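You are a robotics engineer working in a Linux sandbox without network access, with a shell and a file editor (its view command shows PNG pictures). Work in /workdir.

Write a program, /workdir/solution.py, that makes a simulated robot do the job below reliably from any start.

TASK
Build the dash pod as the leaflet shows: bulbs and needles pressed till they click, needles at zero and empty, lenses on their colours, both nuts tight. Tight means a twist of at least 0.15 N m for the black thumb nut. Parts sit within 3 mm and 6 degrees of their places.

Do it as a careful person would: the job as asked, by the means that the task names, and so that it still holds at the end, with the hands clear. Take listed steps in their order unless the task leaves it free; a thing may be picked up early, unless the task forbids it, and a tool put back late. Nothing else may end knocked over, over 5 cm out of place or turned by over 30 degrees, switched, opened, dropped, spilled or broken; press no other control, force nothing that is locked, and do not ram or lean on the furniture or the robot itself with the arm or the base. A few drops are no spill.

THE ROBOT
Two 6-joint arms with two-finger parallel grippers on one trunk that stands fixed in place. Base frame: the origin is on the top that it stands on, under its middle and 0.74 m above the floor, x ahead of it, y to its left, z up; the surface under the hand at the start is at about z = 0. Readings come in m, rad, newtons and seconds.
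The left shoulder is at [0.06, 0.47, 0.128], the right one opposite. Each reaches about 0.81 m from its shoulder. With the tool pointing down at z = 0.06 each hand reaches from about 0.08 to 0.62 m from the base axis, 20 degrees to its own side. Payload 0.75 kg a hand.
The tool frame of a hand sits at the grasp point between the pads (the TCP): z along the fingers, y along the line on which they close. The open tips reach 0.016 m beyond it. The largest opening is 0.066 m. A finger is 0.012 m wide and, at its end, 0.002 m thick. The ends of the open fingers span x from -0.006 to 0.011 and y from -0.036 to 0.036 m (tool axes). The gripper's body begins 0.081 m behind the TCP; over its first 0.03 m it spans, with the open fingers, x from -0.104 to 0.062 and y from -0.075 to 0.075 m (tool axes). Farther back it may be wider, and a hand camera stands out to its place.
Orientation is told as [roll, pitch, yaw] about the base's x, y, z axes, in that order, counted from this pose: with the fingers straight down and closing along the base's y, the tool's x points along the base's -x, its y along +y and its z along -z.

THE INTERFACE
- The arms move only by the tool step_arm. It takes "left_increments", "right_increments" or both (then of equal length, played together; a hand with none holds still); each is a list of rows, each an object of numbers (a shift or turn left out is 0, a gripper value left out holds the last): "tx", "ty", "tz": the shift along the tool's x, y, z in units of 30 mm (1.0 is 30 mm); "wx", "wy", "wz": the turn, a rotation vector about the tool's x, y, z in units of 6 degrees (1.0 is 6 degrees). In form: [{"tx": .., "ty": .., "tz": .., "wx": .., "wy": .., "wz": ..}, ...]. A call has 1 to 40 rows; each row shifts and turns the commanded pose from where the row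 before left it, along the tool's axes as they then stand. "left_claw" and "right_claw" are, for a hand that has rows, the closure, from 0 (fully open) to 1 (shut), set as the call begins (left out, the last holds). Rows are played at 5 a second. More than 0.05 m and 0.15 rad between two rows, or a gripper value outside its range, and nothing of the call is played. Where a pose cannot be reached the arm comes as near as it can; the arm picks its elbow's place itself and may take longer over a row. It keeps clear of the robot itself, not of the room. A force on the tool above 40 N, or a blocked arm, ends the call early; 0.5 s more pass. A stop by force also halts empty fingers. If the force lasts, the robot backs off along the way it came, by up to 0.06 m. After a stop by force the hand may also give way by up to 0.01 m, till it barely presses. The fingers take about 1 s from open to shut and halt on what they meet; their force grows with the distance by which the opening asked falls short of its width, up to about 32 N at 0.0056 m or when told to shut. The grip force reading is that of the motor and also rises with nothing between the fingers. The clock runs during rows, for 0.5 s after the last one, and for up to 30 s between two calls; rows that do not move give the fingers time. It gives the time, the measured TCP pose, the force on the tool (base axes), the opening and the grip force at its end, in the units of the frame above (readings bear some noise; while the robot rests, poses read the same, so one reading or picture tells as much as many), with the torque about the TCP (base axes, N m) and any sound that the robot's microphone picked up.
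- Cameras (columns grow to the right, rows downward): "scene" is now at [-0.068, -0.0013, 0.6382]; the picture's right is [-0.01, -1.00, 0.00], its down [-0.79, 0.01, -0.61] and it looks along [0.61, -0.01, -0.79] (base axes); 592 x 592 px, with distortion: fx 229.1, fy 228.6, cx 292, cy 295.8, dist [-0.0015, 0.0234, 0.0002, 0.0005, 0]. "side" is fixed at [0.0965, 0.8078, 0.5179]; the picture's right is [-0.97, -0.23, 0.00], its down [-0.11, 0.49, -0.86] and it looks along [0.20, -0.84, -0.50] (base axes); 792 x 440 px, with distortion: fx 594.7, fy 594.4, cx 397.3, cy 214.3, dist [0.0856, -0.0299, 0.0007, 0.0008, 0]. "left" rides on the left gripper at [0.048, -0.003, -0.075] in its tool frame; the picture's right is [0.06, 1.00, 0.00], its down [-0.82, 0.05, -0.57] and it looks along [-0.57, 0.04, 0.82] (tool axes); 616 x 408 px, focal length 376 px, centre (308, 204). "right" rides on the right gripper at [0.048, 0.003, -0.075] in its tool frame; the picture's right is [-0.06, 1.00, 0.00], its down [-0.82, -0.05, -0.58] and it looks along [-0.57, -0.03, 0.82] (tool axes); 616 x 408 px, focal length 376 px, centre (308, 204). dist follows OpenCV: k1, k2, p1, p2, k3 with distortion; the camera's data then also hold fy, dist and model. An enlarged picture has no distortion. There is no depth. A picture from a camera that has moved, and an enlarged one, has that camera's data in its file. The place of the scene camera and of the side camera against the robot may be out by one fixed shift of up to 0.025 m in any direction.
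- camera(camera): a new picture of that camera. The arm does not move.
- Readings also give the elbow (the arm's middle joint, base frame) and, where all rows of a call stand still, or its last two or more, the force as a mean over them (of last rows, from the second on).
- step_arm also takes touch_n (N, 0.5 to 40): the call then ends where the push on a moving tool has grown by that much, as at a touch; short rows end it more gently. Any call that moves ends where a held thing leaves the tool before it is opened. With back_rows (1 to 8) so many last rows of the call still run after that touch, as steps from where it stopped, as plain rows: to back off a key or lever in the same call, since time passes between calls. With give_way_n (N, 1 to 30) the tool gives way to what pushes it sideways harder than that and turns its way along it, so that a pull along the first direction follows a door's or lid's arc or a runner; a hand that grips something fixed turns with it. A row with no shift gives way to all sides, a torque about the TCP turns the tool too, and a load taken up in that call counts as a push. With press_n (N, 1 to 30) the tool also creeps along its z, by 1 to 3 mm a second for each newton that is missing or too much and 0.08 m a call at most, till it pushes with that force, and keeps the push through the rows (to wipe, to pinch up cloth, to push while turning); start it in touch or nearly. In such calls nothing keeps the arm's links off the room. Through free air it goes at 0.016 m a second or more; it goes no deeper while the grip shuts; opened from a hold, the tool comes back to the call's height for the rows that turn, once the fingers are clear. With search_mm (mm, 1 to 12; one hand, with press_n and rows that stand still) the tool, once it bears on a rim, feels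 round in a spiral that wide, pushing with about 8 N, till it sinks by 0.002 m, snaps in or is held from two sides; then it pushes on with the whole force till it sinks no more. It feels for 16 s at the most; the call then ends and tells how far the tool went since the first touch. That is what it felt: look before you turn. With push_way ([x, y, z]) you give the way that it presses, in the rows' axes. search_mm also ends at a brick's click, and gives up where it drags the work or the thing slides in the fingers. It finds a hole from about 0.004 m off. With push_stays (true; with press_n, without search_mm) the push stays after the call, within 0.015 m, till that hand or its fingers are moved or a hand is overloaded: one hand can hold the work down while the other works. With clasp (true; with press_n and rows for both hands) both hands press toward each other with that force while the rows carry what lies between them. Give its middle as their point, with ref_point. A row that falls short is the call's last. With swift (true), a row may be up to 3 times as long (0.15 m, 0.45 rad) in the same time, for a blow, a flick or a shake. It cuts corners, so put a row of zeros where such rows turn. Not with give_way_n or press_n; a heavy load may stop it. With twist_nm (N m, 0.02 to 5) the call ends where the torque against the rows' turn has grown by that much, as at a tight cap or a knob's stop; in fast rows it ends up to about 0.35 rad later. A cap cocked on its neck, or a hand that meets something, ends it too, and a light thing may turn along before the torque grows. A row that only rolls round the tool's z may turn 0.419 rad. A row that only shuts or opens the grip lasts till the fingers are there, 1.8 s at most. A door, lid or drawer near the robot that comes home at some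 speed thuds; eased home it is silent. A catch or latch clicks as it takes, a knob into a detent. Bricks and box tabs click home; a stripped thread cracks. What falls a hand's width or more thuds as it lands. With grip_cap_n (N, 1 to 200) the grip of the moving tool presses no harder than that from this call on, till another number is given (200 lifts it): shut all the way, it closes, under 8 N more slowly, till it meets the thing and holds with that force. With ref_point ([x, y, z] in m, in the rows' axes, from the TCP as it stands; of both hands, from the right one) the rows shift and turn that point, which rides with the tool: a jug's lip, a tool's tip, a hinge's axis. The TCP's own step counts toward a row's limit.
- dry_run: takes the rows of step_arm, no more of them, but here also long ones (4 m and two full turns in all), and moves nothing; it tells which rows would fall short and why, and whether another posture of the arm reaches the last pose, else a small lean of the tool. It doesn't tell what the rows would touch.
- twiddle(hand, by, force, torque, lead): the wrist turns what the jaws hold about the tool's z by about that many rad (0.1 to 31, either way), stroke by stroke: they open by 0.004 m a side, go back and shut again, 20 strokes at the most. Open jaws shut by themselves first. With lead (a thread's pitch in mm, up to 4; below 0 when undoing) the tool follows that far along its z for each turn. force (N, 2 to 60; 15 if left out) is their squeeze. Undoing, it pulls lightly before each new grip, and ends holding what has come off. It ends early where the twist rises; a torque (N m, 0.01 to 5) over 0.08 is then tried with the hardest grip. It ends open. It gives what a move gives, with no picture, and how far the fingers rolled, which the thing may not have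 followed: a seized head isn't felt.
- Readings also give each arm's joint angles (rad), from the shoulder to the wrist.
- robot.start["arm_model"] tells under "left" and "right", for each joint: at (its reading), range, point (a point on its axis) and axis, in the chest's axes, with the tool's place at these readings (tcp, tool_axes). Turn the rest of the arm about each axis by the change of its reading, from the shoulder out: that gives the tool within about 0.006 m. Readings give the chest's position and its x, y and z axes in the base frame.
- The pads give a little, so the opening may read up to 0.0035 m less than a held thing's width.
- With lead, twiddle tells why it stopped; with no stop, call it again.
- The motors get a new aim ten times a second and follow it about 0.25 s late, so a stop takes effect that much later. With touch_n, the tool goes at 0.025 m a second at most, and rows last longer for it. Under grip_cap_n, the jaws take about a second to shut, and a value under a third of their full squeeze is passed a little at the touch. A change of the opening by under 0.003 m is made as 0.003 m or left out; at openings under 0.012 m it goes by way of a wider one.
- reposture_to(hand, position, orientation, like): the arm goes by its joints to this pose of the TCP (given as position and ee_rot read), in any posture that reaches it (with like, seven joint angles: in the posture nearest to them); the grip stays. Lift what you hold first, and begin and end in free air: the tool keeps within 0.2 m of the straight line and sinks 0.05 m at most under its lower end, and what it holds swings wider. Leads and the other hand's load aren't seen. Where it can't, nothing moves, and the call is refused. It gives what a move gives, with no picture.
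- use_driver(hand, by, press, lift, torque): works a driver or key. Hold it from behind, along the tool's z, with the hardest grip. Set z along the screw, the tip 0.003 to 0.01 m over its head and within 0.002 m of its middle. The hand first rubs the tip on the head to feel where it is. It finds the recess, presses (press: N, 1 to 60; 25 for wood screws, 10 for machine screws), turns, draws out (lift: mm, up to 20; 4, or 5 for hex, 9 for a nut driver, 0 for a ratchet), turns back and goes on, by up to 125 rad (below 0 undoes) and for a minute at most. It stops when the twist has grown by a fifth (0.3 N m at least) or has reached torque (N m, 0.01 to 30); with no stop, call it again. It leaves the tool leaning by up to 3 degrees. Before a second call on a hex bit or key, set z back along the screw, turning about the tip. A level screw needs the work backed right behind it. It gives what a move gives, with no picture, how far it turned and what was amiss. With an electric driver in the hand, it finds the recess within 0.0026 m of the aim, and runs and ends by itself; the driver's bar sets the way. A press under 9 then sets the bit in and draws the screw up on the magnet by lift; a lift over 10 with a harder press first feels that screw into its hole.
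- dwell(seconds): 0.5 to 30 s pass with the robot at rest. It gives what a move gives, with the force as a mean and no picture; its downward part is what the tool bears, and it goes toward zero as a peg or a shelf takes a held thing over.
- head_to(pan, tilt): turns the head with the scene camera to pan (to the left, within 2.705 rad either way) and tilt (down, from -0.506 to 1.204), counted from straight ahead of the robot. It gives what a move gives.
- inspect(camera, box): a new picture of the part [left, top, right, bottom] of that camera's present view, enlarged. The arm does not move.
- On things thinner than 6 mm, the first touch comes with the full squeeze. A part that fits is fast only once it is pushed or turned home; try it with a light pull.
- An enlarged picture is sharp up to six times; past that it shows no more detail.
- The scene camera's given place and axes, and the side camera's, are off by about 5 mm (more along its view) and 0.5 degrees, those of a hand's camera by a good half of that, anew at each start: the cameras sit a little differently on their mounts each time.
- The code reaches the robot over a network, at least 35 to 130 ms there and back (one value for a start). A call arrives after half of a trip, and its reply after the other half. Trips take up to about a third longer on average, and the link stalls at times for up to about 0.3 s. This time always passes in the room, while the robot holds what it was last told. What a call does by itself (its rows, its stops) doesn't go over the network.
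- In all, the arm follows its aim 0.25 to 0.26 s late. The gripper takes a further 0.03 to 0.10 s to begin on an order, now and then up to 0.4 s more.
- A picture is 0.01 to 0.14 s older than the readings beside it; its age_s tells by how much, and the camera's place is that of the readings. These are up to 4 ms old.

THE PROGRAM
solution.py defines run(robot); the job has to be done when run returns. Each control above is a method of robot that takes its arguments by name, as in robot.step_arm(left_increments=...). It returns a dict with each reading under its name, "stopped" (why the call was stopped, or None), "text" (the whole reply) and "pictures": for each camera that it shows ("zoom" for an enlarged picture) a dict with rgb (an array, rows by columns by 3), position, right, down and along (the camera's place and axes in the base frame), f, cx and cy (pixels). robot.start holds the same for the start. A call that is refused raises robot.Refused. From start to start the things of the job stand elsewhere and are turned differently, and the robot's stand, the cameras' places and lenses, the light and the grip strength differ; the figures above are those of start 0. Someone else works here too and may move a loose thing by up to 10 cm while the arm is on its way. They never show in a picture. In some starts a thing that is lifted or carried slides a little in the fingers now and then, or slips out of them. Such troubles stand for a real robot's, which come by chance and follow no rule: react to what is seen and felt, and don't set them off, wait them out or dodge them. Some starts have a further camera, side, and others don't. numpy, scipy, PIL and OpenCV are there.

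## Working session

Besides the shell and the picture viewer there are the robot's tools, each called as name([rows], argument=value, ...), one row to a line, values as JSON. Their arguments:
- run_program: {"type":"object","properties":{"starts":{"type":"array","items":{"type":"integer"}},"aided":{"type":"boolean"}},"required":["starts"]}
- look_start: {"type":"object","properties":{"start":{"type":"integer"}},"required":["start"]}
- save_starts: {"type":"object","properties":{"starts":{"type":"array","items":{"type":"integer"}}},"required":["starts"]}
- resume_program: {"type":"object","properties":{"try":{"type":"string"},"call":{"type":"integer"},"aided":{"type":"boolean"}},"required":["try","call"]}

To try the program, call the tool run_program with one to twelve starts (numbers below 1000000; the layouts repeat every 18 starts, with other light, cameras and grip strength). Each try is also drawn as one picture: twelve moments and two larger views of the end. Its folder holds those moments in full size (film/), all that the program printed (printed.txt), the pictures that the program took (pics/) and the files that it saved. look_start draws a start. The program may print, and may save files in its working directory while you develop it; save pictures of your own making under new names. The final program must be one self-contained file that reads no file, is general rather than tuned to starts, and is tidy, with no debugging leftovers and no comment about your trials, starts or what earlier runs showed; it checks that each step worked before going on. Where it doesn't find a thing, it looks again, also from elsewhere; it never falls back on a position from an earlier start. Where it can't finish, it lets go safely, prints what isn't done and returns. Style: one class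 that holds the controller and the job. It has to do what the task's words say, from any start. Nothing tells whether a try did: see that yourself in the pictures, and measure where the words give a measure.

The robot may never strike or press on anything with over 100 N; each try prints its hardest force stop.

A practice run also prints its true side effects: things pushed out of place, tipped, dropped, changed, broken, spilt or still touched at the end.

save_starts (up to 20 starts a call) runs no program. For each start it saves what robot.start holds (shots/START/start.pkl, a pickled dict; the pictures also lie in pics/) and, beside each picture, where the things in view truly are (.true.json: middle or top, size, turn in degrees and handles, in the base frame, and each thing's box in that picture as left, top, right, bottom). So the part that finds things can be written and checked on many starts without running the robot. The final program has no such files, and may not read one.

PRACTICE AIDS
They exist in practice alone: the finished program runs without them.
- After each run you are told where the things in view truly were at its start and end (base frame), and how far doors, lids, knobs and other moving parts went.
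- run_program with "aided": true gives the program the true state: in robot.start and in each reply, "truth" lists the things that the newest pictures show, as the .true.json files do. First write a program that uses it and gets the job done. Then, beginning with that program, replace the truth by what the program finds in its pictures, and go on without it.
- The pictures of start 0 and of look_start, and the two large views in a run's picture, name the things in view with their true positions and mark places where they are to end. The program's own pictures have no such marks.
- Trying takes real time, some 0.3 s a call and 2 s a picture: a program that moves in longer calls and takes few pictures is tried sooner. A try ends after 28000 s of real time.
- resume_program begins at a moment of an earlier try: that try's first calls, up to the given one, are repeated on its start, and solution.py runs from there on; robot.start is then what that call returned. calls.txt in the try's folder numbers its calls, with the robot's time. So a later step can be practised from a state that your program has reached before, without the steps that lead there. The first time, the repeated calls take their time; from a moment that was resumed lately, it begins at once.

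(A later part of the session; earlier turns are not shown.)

run_program(starts=[91,102,200,201,202,203,204,206], aided=true)

```text
start 91: the program ran to its end; ended at 1835 s after 1037 calls; force stops 1, the hardest at 40 N; side effects: none; picture: runs/044_start91/film.png
truly, at the start (base frame, m): green lamp lens middle [0.326, 0.201, 0.027], turned -123.0 degrees; blue lamp lens middle [0.315, 0.1, 0.027], turned -90.0 degrees; red lamp lens middle [0.328, 0.308, 0.015], turned -135.0 degrees; orange lamp lens middle [0.315, 0.152, 0.027], turned -90.0 degrees; speedometer middle [0.44, 0.111, 0.027], turned -140.0 degrees; fuel gauge middle [0.405, 0.311, 0.021], turned -109.0 degrees; dash pod cover middle [0.411, -0.298, 0.034], turned -90.0 degrees; dash bulb middle [0.19, 0.235, 0.006], turned 162.0 degrees; dash bulb middle [0.224, 0.218, 0.018], turned -82.0 degrees; dash bulb middle [0.22, 0.155, 0.018], turned 167.0 degrees; dash bulb middle [0.194, 0.12, 0.006], turned 147.0 degrees; dash bulb middle [0.235, 0.066, 0.018], turned -105.0 degrees; long needle middle [0.217, -0.179, 0.017], turned 139.0 degrees; short needle middle [0.251, -0.283, 0.017], turned -177.0 degrees; black thumb nut middle [0.251, -0.397, 0.019], turned 119.0 degrees; black thumb nut middle [0.326, -0.4, 0.019], turned -128.0 degrees
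truly, at the end (base frame, m): green lamp lens middle [0.322, -0.009, 0.041], turned -86.0 degrees; blue lamp lens middle [0.322, -0.043, 0.041], turned -166.0 degrees; red lamp lens middle [0.322, -0.077, 0.041], turned -27.0 degrees; orange lamp lens middle [0.322, -0.111, 0.041], turned -1.0 degrees; speedometer middle [0.375, -0.031, 0.041], turned -90.0 degrees; fuel gauge middle [0.381, -0.113, 0.041], turned -91.0 degrees; dash pod cover middle [0.36, -0.061, 0.06], turned -90.0 degrees; dash bulb middle [0.322, -0.111, 0.039], turned 149.0 degrees; dash bulb middle [0.322, -0.077, 0.039], turned -167.0 degrees; dash bulb middle [0.355, -0.077, 0.039], turned -90.0 degrees; dash bulb middle [0.322, -0.009, 0.039], turned 168.0 degrees; dash bulb middle [0.322, -0.043, 0.039], turned 149.0 degrees; long needle middle [0.369, -0.028, 0.055], turned -90.0 degrees; short needle middle [0.381, -0.105, 0.055], turned -90.0 degrees; black thumb nut middle [0.375, -0.156, 0.072], turned 7.0 degrees; black thumb nut middle [0.375, 0.036, 0.072], turned 36.0 degrees
Trouble: the fuel gauge does not go into its seat
Trouble: the right arm was stopped: stopped in row 6 (right hand): the force on the tool passed its limit at 40 N (the readings are from after the stop); the commanded pose is now the measured one
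The dash pod is built.

start 102: the program ran to its end; ended at 1661 s after 958 calls; force stops 0; side effects: none; picture: runs/044_start102/film.png
truly, at the start (base frame, m): green lamp lens middle [0.287, 0.283, 0.027], turned 34.0 degrees; blue lamp lens middle [0.265, 0.15, 0.027], turned -90.0 degrees; red lamp lens middle [0.326, 0.338, 0.027], turned 118.0 degrees; orange lamp lens middle [0.253, 0.224, 0.027], turned -163.0 degrees; speedometer middle [0.345, 0.2, 0.027], turned -108.0 degrees; fuel gauge middle [0.433, 0.355, 0.022], turned 72.0 degrees; dash pod cover middle [0.347, -0.27, 0.034], turned 90.0 degrees; dash bulb middle [0.212, 0.348, 0.006], turned -177.0 degrees; dash bulb middle [0.2, 0.255, 0.025], turned -90.0 degrees; dash bulb middle [0.172, 0.192, 0.018], turned 33.0 degrees; dash bulb middle [0.2, 0.175, 0.025], turned -90.0 degrees; dash bulb middle [0.228, 0.145, 0.018], turned 75.0 degrees; long needle middle [0.14, -0.074, 0.005], turned 21.0 degrees; short needle middle [0.207, -0.147, 0.017], turned 99.0 degrees; black thumb nut middle [0.2, -0.285, 0.019], turned -90.0 degrees; black thumb nut middle [0.255, -0.305, 0.019], turned -90.0 degrees
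truly, at the end (base frame, m): green lamp lens middle [0.272, 0.04, 0.041], turned -118.0 degrees; blue lamp lens middle [0.272, 0.007, 0.041], turned 135.0 degrees; red lamp lens middle [0.272, -0.027, 0.041], turned 149.0 degrees; orange lamp lens middle [0.272, -0.061, 0.041], turned -11.0 degrees; speedometer middle [0.326, 0.018, 0.041], turned -90.0 degrees; fuel gauge middle [0.331, -0.064, 0.041], turned -90.0 degrees; dash pod cover middle [0.311, -0.011, 0.06], turned -90.0 degrees; dash bulb middle [0.305, -0.027, 0.039], turned -170.0 degrees; dash bulb middle [0.272, 0.007, 0.039], turned 44.0 degrees; dash bulb middle [0.272, -0.061, 0.039], turned 115.0 degrees; dash bulb middle [0.272, -0.027, 0.039], turned -166.0 degrees; long needle middle [0.32, 0.021, 0.055], turned -90.0 degrees; short needle middle [0.331, -0.056, 0.055], turned -90.0 degrees; black thumb nut middle [0.325, -0.106, 0.072], turned 174.0 degrees; black thumb nut middle [0.325, 0.086, 0.072], turned -55.0 degrees
The dash pod is built.

start 200: the program ran to its end; ended at 1852 s after 880 calls; force stops 0; side effects: none; picture: runs/044_start200/film.png
truly, at the start (base frame, m): green lamp lens middle [0.361, 0.221, 0.027], turned 21.0 degrees; blue lamp lens middle [0.295, 0.082, 0.027], turned -2.0 degrees; red lamp lens middle [0.29, 0.251, 0.027], turned -5.0 degrees; orange lamp lens middle [0.33, 0.178, 0.027], turned -50.0 degrees; speedometer middle [0.426, 0.112, 0.027], turned 89.0 degrees; fuel gauge middle [0.446, 0.194, 0.027], turned -134.0 degrees; dash pod cover middle [0.411, -0.298, 0.034], turned -90.0 degrees; dash bulb middle [0.246, 0.277, 0.018], turned 8.0 degrees; dash bulb middle [0.229, 0.205, 0.018], turned 13.0 degrees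; dash bulb middle [0.213, 0.13, 0.018], turned 27.0 degrees; dash bulb middle [0.145, 0.2, 0.006], turned -34.0 degrees; dash bulb middle [0.236, 0.043, 0.018], turned 123.0 degrees; long needle middle [0.211, -0.144, 0.017], turned -142.0 degrees; short needle middle [0.26, -0.225, 0.017], turned -48.0 degrees; black thumb nut middle [0.228, -0.321, 0.019], turned 35.0 degrees; black thumb nut middle [0.321, -0.301, 0.019], turned -50.0 degrees
truly, at the end (base frame, m): green lamp lens middle [0.323, -0.009, 0.041], turned 29.0 degrees; blue lamp lens middle [0.323, -0.043, 0.041], turned -67.0 degrees; red lamp lens middle [0.323, -0.077, 0.041], turned 88.0 degrees; orange lamp lens middle [0.324, -0.111, 0.041], turned 57.0 degrees; speedometer middle [0.426, 0.112, 0.027], turned 89.0 degrees; fuel gauge middle [0.374, -0.079, 0.05], turned -74.0 degrees; dash pod cover middle [0.411, -0.298, 0.034], turned -90.0 degrees; dash bulb middle [0.323, -0.043, 0.039], turned 163.0 degrees; dash bulb middle [0.323, -0.009, 0.039], turned 44.0 degrees; dash bulb middle [0.356, -0.077, 0.039], turned 157.0 degrees; dash bulb middle [0.323, -0.111, 0.039], turned 47.0 degrees; dash bulb middle [0.323, -0.077, 0.039], turned -104.0 degrees; long needle middle [0.184, -0.133, 0.005], turned -108.0 degrees; short needle middle [0.26, -0.225, 0.017], turned -48.0 degrees; black thumb nut middle [0.228, -0.321, 0.019], turned 35.0 degrees; black thumb nut middle [0.321, -0.301, 0.019], turned -50.0 degrees
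Trouble: DROPPED bulb
Trouble: DROPPED bulb
Trouble: DROPPED blue lens
Trouble: DROPPED green lens
Trouble: DROPPED fuel gauge
Trouble: the fuel gauge is not where it was
Trouble: the fuel gauge is not in the hand
Trouble: the fuel gauge is not where it was
Trouble: the fuel gauge is not where it was
Trouble: the fuel gauge is not where it was
Trouble: the fuel gauge is not where it was
Trouble: the fuel gauge is not where it was
Trouble: the fuel gauge is not where it was
Trouble: the fuel gauge is not where it was
Trouble: the fuel gauge is not where it was
Trouble: the fuel gauge is not where it was
Not done: fuel gauge, speedometer, short needle, long needle, cover, nut, nut

start 201: the program ran to its end; ended at 2364 s after 1073 calls; force stops 0; side effects: none; picture: runs/044_start201/film.png
truly, at the start (base frame, m): green lamp lens middle [0.345, 0.353, 0.027], turned -5.0 degrees; blue lamp lens middle [0.311, 0.24, 0.027], turned 27.0 degrees; red lamp lens middle [0.307, 0.466, 0.01], turned 2.0 degrees; orange lamp lens middle [0.315, 0.302, 0.027], turned -90.0 degrees; speedometer middle [0.41, 0.283, 0.027], turned -90.0 degrees; fuel gauge middle [0.403, 0.436, 0.027], turned -60.0 degrees; dash pod cover middle [0.447, -0.243, 0.031], turned 4.0 degrees; dash bulb middle [0.256, 0.428, 0.018], turned -86.0 degrees; dash bulb middle [0.201, 0.314, 0.006], turned -154.0 degrees; dash bulb middle [0.215, 0.265, 0.018], turned 45.0 degrees; dash bulb middle [0.25, 0.275, 0.025], turned -90.0 degrees; dash bulb middle [0.224, 0.207, 0.018], turned -23.0 degrees; long needle middle [0.171, 0.017, 0.005], turned -56.0 degrees; short needle middle [0.255, -0.069, 0.017], turned -150.0 degrees; black thumb nut middle [0.255, -0.205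, 0.019], turned 11.0 degrees; black thumb nut middle [0.309, -0.183, 0.019], turned -175.0 degrees
truly, at the end (base frame, m): green lamp lens middle [0.323, 0.141, 0.041], turned -24.0 degrees; blue lamp lens middle [0.323, 0.107, 0.041], turned 58.0 degrees; red lamp lens middle [0.324, 0.073, 0.041], turned -90.0 degrees; orange lamp lens middle [0.322, 0.039, 0.042], turned 46.0 degrees; speedometer middle [0.41, 0.283, 0.027], turned -90.0 degrees; fuel gauge middle [0.352, 0.043, 0.049], turned 63.0 degrees; dash pod cover middle [0.447, -0.243, 0.031], turned 4.0 degrees; dash bulb middle [0.323, 0.107, 0.039], turned 46.0 degrees; dash bulb middle [0.323, 0.141, 0.039], turned 120.0 degrees; dash bulb middle [0.323, 0.073, 0.039], turned 165.0 degrees; dash bulb middle [0.323, 0.039, 0.039], turned 45.0 degrees; dash bulb middle [0.356, 0.073, 0.039], turned 75.0 degrees; long needle middle [0.171, 0.017, 0.005], turned -56.0 degrees; short needle middle [0.255, -0.069, 0.017], turned -150.0 degrees; black thumb nut middle [0.255, -0.205, 0.019], turned 11.0 degrees; black thumb nut middle [0.309, -0.183, 0.019], turned -175.0 degrees
Trouble: DROPPED bulb
Trouble: DROPPED blue lens
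Trouble: the blue lens is not where it was
Trouble: the blue lens is not where it was
Trouble: the blue lens is not where it was
Trouble: DROPPED blue lens
Trouble: DROPPED fuel gauge
Trouble: the fuel gauge has slid in the hand
Trouble: DROPPED fuel gauge
Trouble: the fuel gauge has rolled out of sight
Trouble: the fuel gauge is not where it was
Trouble: the fuel gauge is not where it was
Trouble: the fuel gauge is not where it was
Trouble: the fuel gauge is not where it was
Trouble: the fuel gauge is not where it was
Trouble: the fuel gauge has rolled out of sight
Trouble: the fuel gauge is not where it was
Trouble: the fuel gauge is not where it was
Not done: fuel gauge, speedometer, short needle, long needle, cover, nut, nut

start 202: the program ran to its end; ended at 1635 s after 953 calls; force stops 0; side effects: none; picture: runs/044_start202/film.png
truly, at the start (base frame, m): green lamp lens middle [0.33, 0.313, 0.027], turned 5.0 degrees; blue lamp lens middle [0.315, 0.2, 0.027], turned -90.0 degrees; red lamp lens middle [0.368, 0.413, 0.01], turned 1.0 degrees; orange lamp lens middle [0.315, 0.252, 0.027], turned -90.0 degrees; speedometer middle [0.41, 0.233, 0.027], turned -90.0 degrees; fuel gauge middle [0.448, 0.31, 0.027], turned 88.0 degrees; dash pod cover middle [0.411, -0.198, 0.034], turned -90.0 degrees; dash bulb middle [0.249, 0.383, 0.018], turned 1.0 degrees; dash bulb middle [0.219, 0.318, 0.018], turned 15.0 degrees; dash bulb middle [0.278, 0.248, 0.018], turned -123.0 degrees; dash bulb middle [0.214, 0.267, 0.018], turned 51.0 degrees; dash bulb middle [0.213, 0.181, 0.018], turned -2.0 degrees; long needle middle [0.249, -0.124, 0.017], turned -90.0 degrees; short needle middle [0.286, -0.166, 0.017], turned -89.0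 degrees; black thumb nut middle [0.259, -0.282, 0.019], turned 44.0 degrees; black thumb nut middle [0.305, -0.299, 0.019], turned -36.0 degrees
truly, at the end (base frame, m): green lamp lens middle [0.323, 0.09, 0.041], turned -10.0 degrees; blue lamp lens middle [0.323, 0.056, 0.041], turned -31.0 degrees; red lamp lens middle [0.323, 0.022, 0.041], turned -150.0 degrees; orange lamp lens middle [0.323, -0.012, 0.041], turned 43.0 degrees; speedometer middle [0.376, 0.069, 0.041], turned -90.0 degrees; fuel gauge middle [0.382, -0.014, 0.041], turned -90.0 degrees; dash pod cover middle [0.36, 0.04, 0.06], turned -90.0 degrees; dash bulb middle [0.322, 0.022, 0.039], turned -180.0 degrees; dash bulb middle [0.322, 0.09, 0.039], turned 167.0 degrees; dash bulb middle [0.322, 0.056, 0.039], turned 15.0 degrees; dash bulb middle [0.323, -0.012, 0.04], turned 45.0 degrees; dash bulb middle [0.355, 0.022, 0.039], turned 59.0 degrees; long needle middle [0.37, 0.072, 0.055], turned -90.0 degrees; short needle middle [0.382, -0.007, 0.055], turned -90.0 degrees; black thumb nut middle [0.375, -0.056, 0.072], turned 121.0 degrees; black thumb nut middle [0.375, 0.136, 0.072], turned -92.0 degrees
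Trouble: DROPPED nut
The dash pod is built.

start 203: the program ran to its end; ended at 2880 s after 1656 calls; force stops 0; side effects: none; picture: runs/044_start203/film.png
truly, at the start (base frame, m): green lamp lens middle [0.326, 0.342, 0.027], turned -165.0 degrees; blue lamp lens middle [0.258, 0.214, 0.027], turned -136.0 degrees; red lamp lens middle [0.298, 0.421, 0.01], turned -4.0 degrees; orange lamp lens middle [0.249, 0.276, 0.027], turned 51.0 degrees; speedometer middle [0.343, 0.232, 0.027], turned -172.0 degrees; fuel gauge middle [0.384, 0.362, 0.027], turned -37.0 degrees; dash pod cover middle [0.398, -0.276, 0.032], turned 176.0 degrees; dash bulb middle [0.217, 0.406, 0.006], turned -127.0 degrees; dash bulb middle [0.199, 0.363, 0.018], turned -89.0 degrees; dash bulb middle [0.166, 0.272, 0.018], turned -67.0 degrees; dash bulb middle [0.2, 0.225, 0.025], turned -90.0 degrees; dash bulb middle [0.168, 0.159, 0.018], turned 28.0 degrees; long needle middle [0.171, -0.088, 0.017], turned 118.0 degrees; short needle middle [0.216, -0.113, 0.017], turned -111.0 degrees; black thumb nut middle [0.202, -0.204, 0.019], turned -130.0 degrees; black thumb nut middle [0.255, -0.255, 0.019], turned -90.0 degrees
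truly, at the end (base frame, m): green lamp lens middle [0.273, 0.09, 0.041], turned -21.0 degrees; blue lamp lens middle [0.272, 0.056, 0.041], turned -108.0 degrees; red lamp lens middle [0.272, 0.022, 0.041], turned -60.0 degrees; orange lamp lens middle [0.273, -0.011, 0.041], turned -93.0 degrees; speedometer middle [0.325, 0.069, 0.041], turned -90.0 degrees; fuel gauge middle [0.331, -0.014, 0.041], turned -91.0 degrees; dash pod cover middle [0.31, 0.039, 0.06], turned -90.0 degrees; dash bulb middle [0.272, 0.023, 0.039], turned 165.0 degrees; dash bulb middle [0.272, 0.057, 0.039], turned 0.0 degrees; dash bulb middle [0.305, 0.023, 0.039], turned 180.0 degrees; dash bulb middle [0.272, -0.011, 0.039], turned 108.0 degrees; dash bulb middle [0.272, 0.091, 0.039], turned 16.0 degrees; long needle middle [0.319, 0.072, 0.055], turned -90.0 degrees; short needle middle [0.331, -0.006, 0.055], turned -90.0 degrees; black thumb nut middle [0.326, 0.136, 0.072], turned -106.0 degrees; black thumb nut middle [0.325, -0.056, 0.072], turned 105.0 degrees
Trouble: DROPPED bulb
Trouble: the bulb is not where it was
Trouble: the left arm was stopped: out of reach
Trouble: the bulb is not where it was
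Trouble: the bulb is not where it was
Trouble: no finger can get at the bulb
Trouble: the bulb is not where it was
Trouble: the bulb is not where it was
Trouble: the bulb is not where it was
Trouble: the bulb is not where it was
Trouble: the bulb is not where it was
Trouble: the bulb is not where it was
Trouble: the bulb is not where it was
Trouble: DROPPED orange lens
Trouble: DROPPED orange lens
Trouble: DROPPED green lens
Trouble: DROPPED fuel gauge
Trouble: the cover is not where it was
The dash pod is built.

start 204: the program ran to its end; ended at 2201 s after 1147 calls; force stops 0; side effects: none; picture: runs/044_start204/film.png
truly, at the start (base frame, m): green lamp lens middle [0.383, 0.31, 0.027], turned 115.0 degrees; blue lamp lens middle [0.315, 0.2, 0.027], turned -90.0 degrees; red lamp lens middle [0.374, 0.363, 0.027], turned 79.0 degrees; orange lamp lens middle [0.315, 0.252, 0.027], turned -90.0 degrees; speedometer middle [0.421, 0.23, 0.027], turned -36.0 degrees; fuel gauge middle [0.437, 0.316, 0.027], turned 104.0 degrees; dash pod cover middle [0.411, -0.198, 0.034], turned -90.0 degrees; dash bulb middle [0.263, 0.376, 0.018], turned 1.0 degrees; dash bulb middle [0.25, 0.305, 0.025], turned -90.0 degrees; dash bulb middle [0.22, 0.285, 0.018], turned -87.0 degrees; dash bulb middle [0.25, 0.225, 0.025], turned -90.0 degrees; dash bulb middle [0.273, 0.153, 0.018], turned 10.0 degrees; long needle middle [0.255, -0.098, 0.017], turned -177.0 degrees; short needle middle [0.255, -0.181, 0.017], turned -90.0 degrees; black thumb nut middle [0.265, -0.233, 0.019], turned -69.0 degrees; black thumb nut middle [0.31, -0.227, 0.019], turned 77.0 degrees
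truly, at the end (base frame, m): green lamp lens middle [0.323, 0.09, 0.041], turned 105.0 degrees; blue lamp lens middle [0.324, 0.057, 0.041], turned -31.0 degrees; red lamp lens middle [0.324, 0.023, 0.041], turned 131.0 degrees; orange lamp lens middle [0.323, -0.011, 0.041], turned -3.0 degrees; speedometer middle [0.376, 0.069, 0.041], turned -90.0 degrees; fuel gauge middle [0.382, -0.014, 0.041], turned -89.0 degrees; dash pod cover middle [0.411, -0.198, 0.034], turned -90.0 degrees; dash bulb middle [0.323, 0.057, 0.039], turned -180.0 degrees; dash bulb middle [0.356, 0.023, 0.039], turned 27.0 degrees; dash bulb middle [0.323, 0.023, 0.039], turned 177.0 degrees; dash bulb middle [0.323, -0.011, 0.039], turned 157.0 degrees; dash bulb middle [0.323, 0.091, 0.039], turned -153.0 degrees; long needle middle [0.361, 0.052, 0.054], turned 7.0 degrees; short needle middle [0.382, -0.006, 0.055], turned -90.0 degrees; black thumb nut middle [0.265, -0.233, 0.019], turned -69.0 degrees; black thumb nut middle [0.31, -0.227, 0.019], turned 77.0 degrees
Trouble: DROPPED bulb
Trouble: DROPPED bulb
Trouble: DROPPED blue lens
Trouble: DROPPED short needle
Trouble: DROPPED long needle
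Trouble: the long needle is nowhere to be seen
Trouble: the long needle is nowhere to be seen
Trouble: the long needle is nowhere to be seen
Trouble: the long needle is nowhere to be seen
Trouble: the long needle is nowhere to be seen
Trouble: the long needle is nowhere to be seen
Trouble: the long needle is nowhere to be seen
Trouble: the long needle is nowhere to be seen
Trouble: the long needle is nowhere to be seen
Trouble: the long needle is nowhere to be seen
Trouble: the long needle is nowhere to be seen
Not done: long needle, cover, nut, nut

start 206: the program ran to its end; ended at 1531 s after 845 calls; force stops 0; side effects: none; picture: runs/044_start206/film.png
truly, at the start (base frame, m): green lamp lens middle [0.334, 0.289, 0.027], turned 158.0 degrees; blue lamp lens middle [0.315, 0.2, 0.027], turned -90.0 degrees; red lamp lens middle [0.33, 0.405, 0.015], turned 127.0 degrees; orange lamp lens middle [0.315, 0.252, 0.027], turned -90.0 degrees; speedometer middle [0.446, 0.212, 0.027], turned 149.0 degrees; fuel gauge middle [0.427, 0.378, 0.027], turned 178.0 degrees; dash pod cover middle [0.411, -0.198, 0.034], turned -90.0 degrees; dash bulb middle [0.242, 0.381, 0.018], turned 22.0 degrees; dash bulb middle [0.25, 0.305, 0.025], turned -90.0 degrees; dash bulb middle [0.224, 0.268, 0.018], turned 13.0 degrees; dash bulb middle [0.25, 0.225, 0.025], turned -90.0 degrees; dash bulb middle [0.213, 0.174, 0.018], turned 4.0 degrees; long needle middle [0.249, -0.124, 0.017], turned -90.0 degrees; short needle middle [0.255, -0.181, 0.017], turned -90.0 degrees; black thumb nut middle [0.216, -0.289, 0.019], turned 162.0 degrees; black thumb nut middle [0.318, -0.282, 0.019], turned 174.0 degrees
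truly, at the end (base frame, m): green lamp lens middle [0.323, 0.09, 0.041], turned -170.0 degrees; blue lamp lens middle [0.323, 0.057, 0.041], turned -1.0 degrees; red lamp lens middle [0.323, 0.023, 0.041], turned -156.0 degrees; orange lamp lens middle [0.323, -0.011, 0.041], turned 49.0 degrees; speedometer middle [0.446, 0.212, 0.027], turned 149.0 degrees; fuel gauge middle [0.356, 0.215, 0.027], turned 86.0 degrees; dash pod cover middle [0.411, -0.198, 0.034], turned -90.0 degrees; dash bulb middle [0.323, 0.023, 0.039], turned -179.0 degrees; dash bulb middle [0.356, 0.023, 0.039], turned 144.0 degrees; dash bulb middle [0.323, 0.091, 0.039], turned 180.0 degrees; dash bulb middle [0.323, -0.011, 0.039], turned -65.0 degrees; dash bulb middle [0.323, 0.057, 0.039], turned -176.0 degrees; long needle middle [0.249, -0.124, 0.017], turned -90.0 degrees; short needle middle [0.255, -0.181, 0.017], turned -90.0 degrees; black thumb nut middle [0.216, -0.289, 0.019], turned 162.0 degrees; black thumb nut middle [0.318, -0.282, 0.019], turned 174.0 degrees
Trouble: DROPPED bulb
Trouble: DROPPED fuel gauge
Trouble: the fuel gauge is not where it was
Trouble: the fuel gauge is not where it was
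Trouble: the fuel gauge is not where it was
Trouble: the fuel gauge is not where it was
Trouble: the fuel gauge is not where it was
Trouble: the fuel gauge is not where it was
Trouble: the fuel gauge is not where it was
Trouble: the fuel gauge is not where it was
Trouble: the fuel gauge is not where it was
Trouble: the fuel gauge is not in the hand
Trouble: the fuel gauge does not go into its seat
Not done: fuel gauge, speedometer, short needle, long needle, cover, nut, nut
```

```bash
cd /workdir && cp -r src tmp/src_044 && for s in 200 201 206; do echo "== $s"; n=$(grep -n "DROP fuel" runs/044_start$s/log.txt | tail -1 | cut -d: -f1); tail -n +$n runs/044_start$s/log.txt | grep "fuel" | grep -v "=====" | head -14 | sed 's/  */ /g' | cut -c1-175; done
```

```text
== 200
1072 DROP fuel gauge [ 56.7 -12.59 87.9 ]
1075 TROUBLE DROPPED fuel gauge
1087 seat #151 fuel gauge s0.11 l0.11 c0.05 [313] moved [-0.3 -0.4 -0.5 1.4 -0.2 -0.8] at [ 31.8 -50. 25.5] err [ 7.7 -34.4 -9.8] tilt 1/138 yaw -91/-74.0 BAD
1172 found #158 fuel gauge [ 56.37 -86.9 48.81] lean 90 share 0.74 col 0.83
1172 grasp fuel gauge right lean 52 cost -72.2 
1182 refit #159 fuel gauge s0.06 l0.14 c-0.25 [130, 47] moved [-2.5 -1.4 0.2 1.4 -0.6 3.1] at [ 52.8 -73.7 52.5] err [ 29.9 -69.3 -1. ] tilt 92/138 yaw 26/-74.0 BAD
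1182 TROUBLE the fuel gauge is not where it was
1197 seat #160 fuel gauge s0.10 l0.10 c0.03 [313] moved [-0.2 -0.3 -0.2 0.7 -0.7 0.1] at [ 32. -50.1 25.8] err [ 7.8 -34.4 -9.5] tilt 1/138 yaw -90/-74.0 BAD
1228 found #167 fuel gauge [155.7 256.87 50.16] lean 98 share 0.62 col 0.33
1228 grasp fuel gauge left lean -52 cost 23.5 
1234 refit #168 fuel gauge s0.26 l0.41 c0.79 [208, 220] moved [ 0.9 -6. -1.6 114.9 0.2 17.5] at [171.2 254. 50.2] err [132.6 269.9 -1.4] tilt 99/138 yaw -92/-74.0 BAD
1234 grasp fuel gauge left lean -52 cost 23.7 
1243 refit #169 fuel gauge s0.43 l0.43 c0.84 [0, 289] moved [ 3.1 1.1 0.1 0.3 -2.4 -1.3] at [174.3 254.8 50.9] err [135.7 271. -1.3] tilt 101/138 yaw -93/-74.0 BAD
1249 refit #170 fuel gauge s0.56 l0.56 c0.92 [0, 214] moved [-1.2 0.2 -0.5 10.6 -2.3 3.8] at [172.8 255.4 51.5] err [134.5 271.2 -1.9] tilt 104/138 yaw -90/-74.0 BAD
== 201
1334 DROP fuel gauge [ -9.51 -50.94 128.81]
1338 TROUBLE DROPPED fuel gauge
1348 seat #197 fuel gauge s0.15 l0.15 c0.08 [311] moved [ 0. 0.1 -0. 0.5 0.5 0.5] at [ 31.9 -49.7 26. ] err [30. -5.9 -8.3] tilt 1/64 yaw -90/63.0 BAD
1449 found #204 fuel gauge [ 200.09 -208.26 89.4 ] lean 88 share 0.56 col 0.75
1449 grasp fuel gauge left lean 0 cost inf 
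1456 refit #205 fuel gauge s0.45 l0.45 c0.83 [15, 171] moved [-0. 1.5 -0.1 -5.9 0.9 -8.8] at [ 203.5 -192.2 90.5] err [ 198.1 -159.8 40.3] tilt 83/64 yaw -81/63.0 BAD
1493 seat #206 fuel gauge s0.15 l0.15 c0.07 [311] moved [0. 0.2 0. 0.7 0.4 0.2] at [ 31.9 -49.7 26.1] err [30. -5.9 -8.2] tilt 1/64 yaw -90/63.0 BAD
1493 TROUBLE the fuel gauge has rolled out of sight
1507 seat #213 fuel gauge s0.14 l0.14 c0.07 [311] moved [ 0. 0.2 0. 0.3 0.4 -0.2] at [ 31.9 -49.8 26.1] err [30. -5.9 -8.2] tilt 1/64 yaw -90/63.0 BAD
1599 found #220 fuel gauge [ 32.05 -49. 41.81] lean 179 share 0.51 col 0.64
1599 grasp fuel gauge left lean 142 cost -57.5 
1618 refit #221 fuel gauge s0.15 l0.18 c0.04 [100, 78] moved [ 0.5 0.6 -0.8 3.8 1.8 0.6] at [ 34.9 -47. 55.8] err [30.5 -1.4 -8. ] tilt 177/64 yaw -133/63.0 BAD
1618 TROUBLE the fuel gauge is not where it was
1633 seat #222 fuel gauge s0.15 l0.15 c0.08 [311] moved [ 0. 0.2 0.1 0.3 0.3 -0.2] at [ 32. -49.7 26.1] err [30. -5.9 -8.2] tilt 0/64 yaw -90/63.0 BAD
== 206
776 DROP fuel gauge [ 57.49 -14.39 86.72]
780 TROUBLE DROPPED fuel gauge
791 seat #101 fuel gauge s0.11 l0.11 c0.12 [311] moved [-0.1 0.4 -0.6 -1.2 -0.2 0.3] at [ 31.9 -49.8 25.4] err [ 21.9 -77.6 -4.8] tilt 1/90 yaw -90/166.0 BAD
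791 found #108 fuel gauge [ 20.09 -49.17 42.55] lean 174 share 0.41 col 0.54
791 grasp fuel gauge left lean 142 cost -57.0 
812 refit #109 fuel gauge s0.35 l0.09 c0.50 [97, 31] moved [ 0.6 0.2 -0.3 0.6 -0.8 -0.1] at [ 16. -49.6 56.5] err [ 10.7 -74. -2.8] tilt 173/90 yaw 3/166.0 BAD
812 TROUBLE the fuel gauge is not where it was
827 seat #110 fuel gauge s0.11 l0.11 c0.12 [311] moved [-0.1 0.4 -0.5 -1. -0.2 0.1] at [ 31.9 -49.9 25.4] err [ 21.9 -77.7 -4.8] tilt 1/90 yaw -90/166.0 BAD
827 found #117 fuel gauge [11.17 36.76 47.35] lean 17 share 0.37 col 0.59
827 grasp fuel gauge left lean 20 cost -96.4 
847 refit #118 fuel gauge s0.22 l0.19 c0.60 [330, 263] moved [ 1.6 -1.9 0.3 -4.1 -0.9 1.6] at [20.3 34.6 34.6] err [2.8 9.8 2.7] tilt 18/90 yaw -177/166.0 BAD
847 TROUBLE the fuel gauge is not where it was
862 seat #119 fuel gauge s0.10 l0.10 c0.12 [311] moved [-0.2 0.4 -0.7 -0.8 -0.3 -0.1] at [ 31.9 -49.8 25.3] err [ 21.8 -77.7 -4.9] tilt 1/90 yaw -90/166.0 BAD
862 found #126 fuel gauge [ 20.36 -49.16 41.86] lean 175 share 0.42 col 0.54
```

```bash
cd /workdir && python - <<'E'
import cv2,glob,numpy as np
ims=[]
for s,t in((200,1087),(201,1348),(206,791),(204,None),(203,None)):
    fs=sorted(glob.glob('runs/044_start%d/ov/pano_*.jpg'%s))
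    f=min(fs,key=lambda f:abs(int(f[-8:-4])-t)) if t else (fs[-1] if s==204 else fs[1])
    im=cv2.imread(f); print(f,im.shape); ims.append(im)
H=max(i.shape[0] for i in ims); W=max(i.shape[1] for i in ims)
cr=[]
for im in ims:
    h,w=im.shape[:2]; cr.append(cv2.resize(im[h//2-190:h//2+110,w//2-200:w//2+200],None,fx=1.3,fy=1.3,interpolation=cv2.INTER_CUBIC))
cr.append(cr[-1]*0)
cv2.imwrite('tmp/m.png',np.vstack([np.hstack(cr[:3]),np.hstack(cr[3:])]))
E
cat src/38_find.py
```

```text
runs/044_start200/ov/pano_1087.jpg (472, 1289, 3)
runs/044_start201/ov/pano_1348.jpg (670, 1358, 3)
runs/044_start206/ov/pano_0790.jpg (558, 1361, 3)
runs/044_start204/ov/pano_2118.jpg (532, 1446, 3)
runs/044_start203/ov/pano_0318.jpg (700, 1610, 3)
# ---------------------------------------------------------------- finding the parts

# Each colour has a weight, and lies within some planes in the space of log(red / green),
# log(green / blue) and log(brightness), all counted from the colour of the pod's floor.
COLOURS = {'green': (1.0, [(-8, 0, 0, -1.6)]),
           'blue': (1.0, [(0, -10, 0, -2.2)]),
           'red': (1.0, [(11, -10, 0, -2.4), (11, 0, 1.5, -3.0)]),
           'orange': (1.0, [(10, 2, 0, -1.2), (3, 16, 4, -6.4)]),
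           'yellow': (1.5, [(-28, 18, 0.7, -1.5), (10, 0, 1, 2.5), (0, 0, 5, 4.5), (-10, 0, 0, 3.2)]),
           'white': (1.0, [(-10, -20, 4, 2.5), (0, 0, 9, 4.8), (10, 10, 0, 2.2), (15, 0, 0, 3.0)]),
           'pale': (0.5, [(-4, -10, 3, 2.0), (0, 0, 8, 6.0), (10, 10, 0, 2.2)]),
           'black': (1.0, [(-2, -8, -6, -4.3)]),
           'hole': (2.0, [(0, 0, -4, -3.0)]),
           'bore': (3.0, [(0, 0, -5, -0.9)]),
           'print': (4.0, [(25, -20, 0, -0.3), (0, 0, 8, 5.0)]),
           'metal': (0.4, [(0, -10, 0, 1.5)]),
           'brass': (0.3, [(-20, 22, -2, -3.5)]),
           'glass': (0.0, [(0, 0, 0, 0)])}
SHADES = list(COLOURS)
REACHES = (3.5, 2.2, 1.4, 0.9, 0.6, 0.5)


def floor_colour(view):
    points = np.c_[ring(*RINGS[1][:2], 12.0), np.full(25, POD_FLOOR)]
    return np.median(sample(view.image, project(view, points)), 0)


def rescale(view, scale, low, size):
    """A piece of a view, from a corner on, in another scale."""
    low, size = np.floor(low), np.array(size, int)
    span = np.rint(size / scale).astype(int)
    layers = [cv2.warpAffine(layer, np.c_[np.eye(2), -low], tuple(span.tolist()), flags=cv2.INTER_NEAREST, borderValue=1)
              for layer in (view.image, view.covered)]
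    image, covered = (cv2.resize(layer, tuple(size.tolist()), interpolation=cv2.INTER_AREA) for layer in layers)
    scale = size / span
    return Record(image=image, covered=covered, pose=view.pose, white=view.white, f=view.f * scale.mean(),
                  centre=(view.centre - low + 0.5) * scale - 0.5)


def close_up(view, kind, point, across, size):
    """A square piece of a view round a point, in a scale in which a part is so many pixels across."""
    scale = across / kind.size * np.linalg.norm(point - view.pose[:3, 3]) / view.f
    piece = rescale(view, scale, project(view, point) - size / scale / 2, (size, size))
    piece.signs = {shape.colour: sign_of(piece, shape.colour) for shape in kind.pieces + kind.spots}
    return piece


def sign_of(view, colour):
    """How much each pixel speaks for a colour, or against it."""
    logs = np.log((view.image + 5) / (np.float32(view.white) + 5))
    red, green, blue = np.moveaxis(logs, 2, 0)
    bright = np.maximum(np.maximum(red, green), blue)
    weight, planes = COLOURS[colour]
    inside = np.min([a * (red - green) + b * (green - blue) + c * bright + d for a, b, c, d in planes], 0)
    return weight * np.clip(inside, -1, 1) * (view.covered == 0)


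def stencil(view, kind, pose, heights=None):
    """For each pixel of a view, the place in SHADES of the colour that a part shows there; -1 beside it."""
    eye = carry(inverse(pose), view.pose[None, :3, 3])[0]
    shapes = sorted(kind.pieces, key=lambda piece: -np.linalg.norm(piece.corners.mean(0) - eye))
    shapes += [patch for patch in kind.spots if (eye[2] - patch.corners[0, 2]) * patch.up > 0]
    image = np.full(view.covered.shape, -1, np.int8)
    for shape in shapes:
        corners = carry(pose, shape.corners)
        corners = corners if heights is None else corners[unhidden(view, corners + (0, 0, 1.5), heights)]
        if len(corners) > 2:
            outline = cv2.convexHull(np.rint(16 * project(view, corners)).astype(np.int32))
            cv2.fillConvexPoly(image, outline, SHADES.index(shape.colour), shift=4)
    return image


def likeness(piece, kind, pose, heights=None):
    """How much a close-up speaks for a part at a pose, and how much it could."""
    image = np.where(piece.covered, -1, stencil(piece, kind, pose, heights))
    signs = [(sign[image == SHADES.index(colour)], COLOURS[colour][0]) for colour, sign in piece.signs.items()]
    return sum(values.sum() for values, _ in signs), sum(len(values) * weight for values, weight in signs) + 1


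def sight_line(view, pixel):
    return unit(view.pose[:3, :3] @ np.r_[(pixel - view.centre) / view.f, 1])


def unrest_of(kind, poses, heights):
    """How far a part at each of these poses is from lying at rest: in the air, sunk in or about to tip."""
    skin = carry(poses, kind.skin)
    gaps = skin[..., 2] - height_at(heights, skin)
    least = gaps.min(1, keepdims=True)
    spread = (skin - carry(poses, kind.mass[None]))[..., :2] @ ring(0, 0, 1, 8).T
    tipping = -np.where((gaps < least + 1.5)[..., None], spread, -kind.size).max(1).min(1)
    return np.abs(least[:, 0]) + 0.3 * np.clip(tipping, 0, 12)


def lay_down(view, kind, pose, heights):
    """Slides a part along the line of sight to where it comes to rest."""
    middle = carry(pose, kind.middle[None])[0]
    line = middle - view.pose[:3, 3]
    poses = shift(*np.outer(line / line[2], np.arange(4, 60 + kind.middle[2] * 2, 0.7) - middle[2])) @ pose
    return poses[unrest_of(kind, poses, heights).argmin()]


def grain(view):
    """The way of the edges in a view, as the cosine and the sine of twice their normal's angle."""
    down, right = np.gradient(cv2.GaussianBlur(np.log(view.image + 10), (0, 0), 0.7), axis=(0, 1))
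    layers = [(right ** 2 - down ** 2).sum(2), 2 * (right * down).sum(2)]
    strength = np.hypot(*layers) + 0.002
    return [cv2.GaussianBlur(layer / strength * (view.covered == 0), (0, 0), 0.6) for layer in layers]


def edge_stencils(view, kind, pose):
    """What the edges of a part would add to the grain of a view."""
    edges = shown_edges(view, kind, pose, None)
    pixels = project(view, edges[:, :3])
    x, y = unit(project(view, edges[:, :3] + 0.1 * edges[:, 3:6]) - pixels).T
    layers = np.zeros((2, *view.covered.shape), np.float32)
    layers[(slice(None), *np.rint(pixels).astype(int).T[::-1])] = y ** 2 - x ** 2, -2 * x * y
    return layers / (np.hypot(*layers).sum() + 1)


def rough_poses(view, kind, point):
    """For each way in which a part may lean, the poses near a point in which it fits a view best."""
    piece, found = close_up(view, kind, point, 32, 96), {}
    layers, blank = grain(piece), Record(**dict(vars(piece), covered=0 * piece.covered))
    area = 1.5 * (stencil(piece, kind, shift(*point - kind.middle)) >= 0).sum()
    for attitude in kind.rests:
        pose = shift(*point) @ attitude @ shift(*-kind.middle)
        image = stencil(piece, kind, pose)[22:-22, 22:-22]
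        pairs = [(sign, np.float32((image == SHADES.index(colour)) / area)) for colour, sign in piece.signs.items()]
        pairs += zip(layers, edge_stencils(blank, kind, pose)[:, 22:-22, 22:-22])
        score = sum(cv2.matchTemplate(layer, pattern, cv2.TM_CCORR) for layer, pattern in pairs)
        step = np.array(np.unravel_index(score.argmax(), score.shape))[::-1] - 22
        line = sight_line(piece, project(piece, point) + step) * np.linalg.norm(point - view.pose[:3, 3])
        found.setdefault(round(attitude[2, 2], 2), []).append((score.max(), shift(*view.pose[:3, 3] + line - point) @ pose))
    found = [sorted(entries, key=lambda entry: -entry[0])[:2] for entries in found.values()]
    limit = max(0.3, 0.6 * max(entries[0][0] for entries in found))
    return [pose for entries in found for score, pose in entries if score > limit]


def flipped(kind, pose):
    """A part's pose with its ends exchanged."""
    return pose @ shift(*kind.middle) @ spin('x', np.pi) @ shift(*-kind.middle)


def turn_to_fit(views, kind, pose):
    """Turns a gauge or a needle about its own axis till its colours are where some views show them."""
    pieces = [close_up(view, kind, pose[:3, 3], 100, 200) for view in views]
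    poses = pose @ spin('z', FINE_TURNS[np.abs(wrap(FINE_TURNS)).argsort()])
    return max(poses, key=lambda turned_pose: sum(likeness(piece, kind, turned_pose)[0] for piece in pieces))


def colour_fits(views, kind, fits, heights):
    """Adds to each fit of a part how well the colours of some views agree with it."""
    for fit in fits:
        middle = carry(fit.pose, kind.middle[None])[0]
        fit.gain, most = np.sum([likeness(close_up(view, kind, middle, 70, 110), kind, fit.pose, heights) for view in views], 0)
        fit.colour = fit.gain / most
        fit.good = fit.share > 0.35 and fit.share + fit.colour > 0.85
        fit.there = min(fit.share, fit.last) > (0.2 if fit.colour > 0.5 else 0.33)
        fit.edges = (fit.share - 0.4) * fit.seen / max(other.seen for other in fits)
    return fits


def fit_near(views, kind, guess, heights, spread, doubt):
    """The fit of a part at a guess; or else beside it, if the guess meets less than the share `doubt` of what that does."""
    def best_of(fits):
        return max(colour_fits(views, kind, fits, heights), key=lambda fit: fit.edges + 0.2 * fit.colour - 0.03 * fit.surprise)

    def fit_from(pose):
        fits = [fit_part(views, kind, pose, heights, spread / 30 + np.diag([0.12] * 3 + [0.006] * 3) ** 2, REACHES[2:])]
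        if kind.turns:
            loose = spread / 30 + spread_along(pose, (0.15, 0.15, 0.15), (0.006, 0.006, 0.05))
            fits += [fit_part(views, kind, start, heights, loose, REACHES[2:]) for start in (pose, turn_to_fit(views, kind, fits[0].pose))]
            if colour_fits(views, kind, fits, heights)[2].colour < max(0.2, fits[1].colour + 0.02):
                fits.pop()
        return best_of(fits)

    steps = np.random.default_rng(0).multivariate_normal(np.zeros(6), 2 * spread, 12)
    moved = best_of([fit_part(views, kind, guess, heights, spread, REACHES, step) for step in [np.zeros(6), *steps]])
    calm, moved = fit_from(guess), fit_from(moved.pose)
    return calm if calm.share >= doubt * moved.share else moved


def seek_at(views, kind, point, heights):
    """The best fit of a part that lies near a point in any attitude, if there is any."""
    lowered, guesses = cv2.erode(heights, np.ones((3, 3), np.uint8)), []
    reaches = np.maximum(kind.size * np.array([0.07, 0.045, 0.03, 0.015]), (2.0, 1.5, 1.0, 0.8))
    spread = spread_along(np.eye(4), kind.size * np.array([0.08, 0.08, 0.02]), (0.05, 0.05, 0.15))
    for view in views:
        poses = rough_poses(view, kind, point)
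        poses += [flipped(kind, pose) for pose in poses if kind.even and abs(pose[2, 2]) < 0.1]
        poses = [lay_down(view, kind, pose, lowered) for pose in poses]
        if 'print' in [patch.colour for patch in kind.spots]:
            poses = [turn_to_fit(views, kind, fit_part(views, kind, pose, heights, spread, reaches).pose) for pose in poses]
        guesses += poses
    guesses += [shift(x, y, RACK_FLOOR) for x, y in RACK_HOLES if kind.name == 'bulb' and np.hypot(x - point[0], y - point[1]) < 20]
    for _ in range(2):
        fits = colour_fits(views, kind, [fit_part(views, kind, guess, heights, spread, reaches) for guess in guesses], heights)
        gain = max([100] + [fit.gain for fit in fits])
        fits.sort(key=lambda fit: 0.06 * unrest_of(kind, fit.pose[None], lowered)[0] - 1.6 * fit.edges - fit.gain / gain)
        guesses = [lay_down(views[0], kind, fit.pose, lowered) for fit in fits[:3]]
    return fits[0] if fits else None


def hide_part(view, kind, pose):
    for piece in kind.pieces:
        cover_up(view, carry(pose, piece.corners), 1.2 * view.f / np.linalg.norm(pose[:3, 3] - view.pose[:3, 3]))


def in_work_area(view):
    """Which pixels of a view look at the part of the table that the hands can get at."""
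    rows, columns = np.indices(view.covered.shape)
    lines = np.dstack([(np.dstack([columns, rows]) - view.centre) / view.f, np.ones(rows.shape)]) @ view.pose[:3, :3].T
    places = view.pose[:2, 3] + lines[..., :2] * (view.pose[2, 3] - 15) / np.maximum(-lines[..., 2:], 0.01)
    return np.all((places > WORK_AREA.min(0)) & (places < WORK_AREA.max(0)), -1)


def seek(view, kind, heights, count):
    """Looks through a view for up to so many parts of a kind; gives their fits, the best first."""
    scale = 8 / min(kind.size, 60) * view.pose[2, 3] / view.f
    small = rescale(view, scale, (0, 0), np.array(view.covered.shape[::-1]) * scale)
    hints = np.max([sign_of(small, colour) for colour in kind.colours], 0).clip(0) * in_work_area(small)
    width = 0.25 * kind.size * small.f / view.pose[2, 3]
    hints, fits = cv2.GaussianBlur(hints, (0, 0), width) - cv2.GaussianBlur(hints, (0, 0), 2.5 * width), []
    view = Record(**dict(vars(view), covered=view.covered.copy()))
    for _ in range(2 * count + 3):
        pixel = np.array(np.unravel_index(hints.argmax(), hints.shape))[::-1]
        if hints.max() < 0.04 or sum(fit.share + fit.colour > 1.2 for fit in fits) >= count:
            break
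        cv2.circle(hints, pixel.tolist(), int(2.2 * width), 0, -1)
        line = sight_line(small, pixel)
        point = view.pose[:3, 3] + line * (20 - view.pose[2, 3]) / min(line[2], -0.1)
        fit = seek_at([view], kind, point, heights)
        if fit and fit.good:
            fits.append(fit)
            hide_part(view, kind, fit.pose)
    return sorted(fits, key=lambda fit: -fit.share - fit.colour)[:count]


def leaflet_points(across, up):
    across, up = np.broadcast_arrays(across, up)
    return np.c_[up / LEAFLET_SLOPE, across, up]


def find_leaflet(view):
    """The pose of the middle of the leaflet's foot, found by the sheet being lighter than the table."""
    def border(inset):
        sides = [leaflet_points(way * (LEAFLET_HALF - inset), np.arange(8, 50, 4)) for way in (1, -1)]
        return np.vstack([leaflet_points(np.linspace(-200, 200, 21), 1.5 * inset)] + sides)

    grey = cv2.GaussianBlur(view.image.mean(2), (0, 0), 3)
    x, y, turn = (axis.ravel() for axis in np.meshgrid(np.arange(140, 230, 3), np.arange(-150, 151, 3), np.arange(-0.1, 0.11, 0.025)))
    poses = (shift(x, y) @ spin('z', turn)).astype(np.float32)
    inner, outer = (sample(grey, project(view, carry(poses, border(inset)))).sum(1) for inset in (4, -4))
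    return poses[(inner - outer).argmax()].astype(float)


def hide_pod(view, kind, open_pod):
    """Leaves the pod and its label out of a view, or only what has the colour of a kind of part in it."""
    solids = [prism(box(-59, 78, -113, 113), BOARD_TOP, WALL_TOP)] * (not open_pod)
    solids += [prism(box(-132, -112, -61, 61), BOARD_TOP, BOARD_TOP + 0.5)] * (not open_pod or 'white' in kind.colours)
    solids += [turned([(4.5, WALL_TOP), (4.5, STUD_TOP)], x, y) for x, y in STUDS]
    solids += [turned([(12.8, POD_FLOOR)], *place) for place, colour in zip(SOCKETS, LENS_COLOURS) if colour in kind.colours]
    solids += [turned([(8, POD_FLOOR), (8, SOCKET_TOP)], *place) for place in SOCKETS if 'black' in kind.colours]
    for corners in solids:
        cover_up(view, corners, 1)


def hide_fixtures(view, base, leaflet):
    """Leaves out of a view what looks like a part but is none."""
    sheet = np.vstack([leaflet_points(np.array([-1, 1]) * (LEAFLET_HALF + 5), up) for up in (-6, 300)])
    for corners in [carry(leaflet, sheet)] + fixtures(base):
        cover_up(view, corners, view.f / 300)
```

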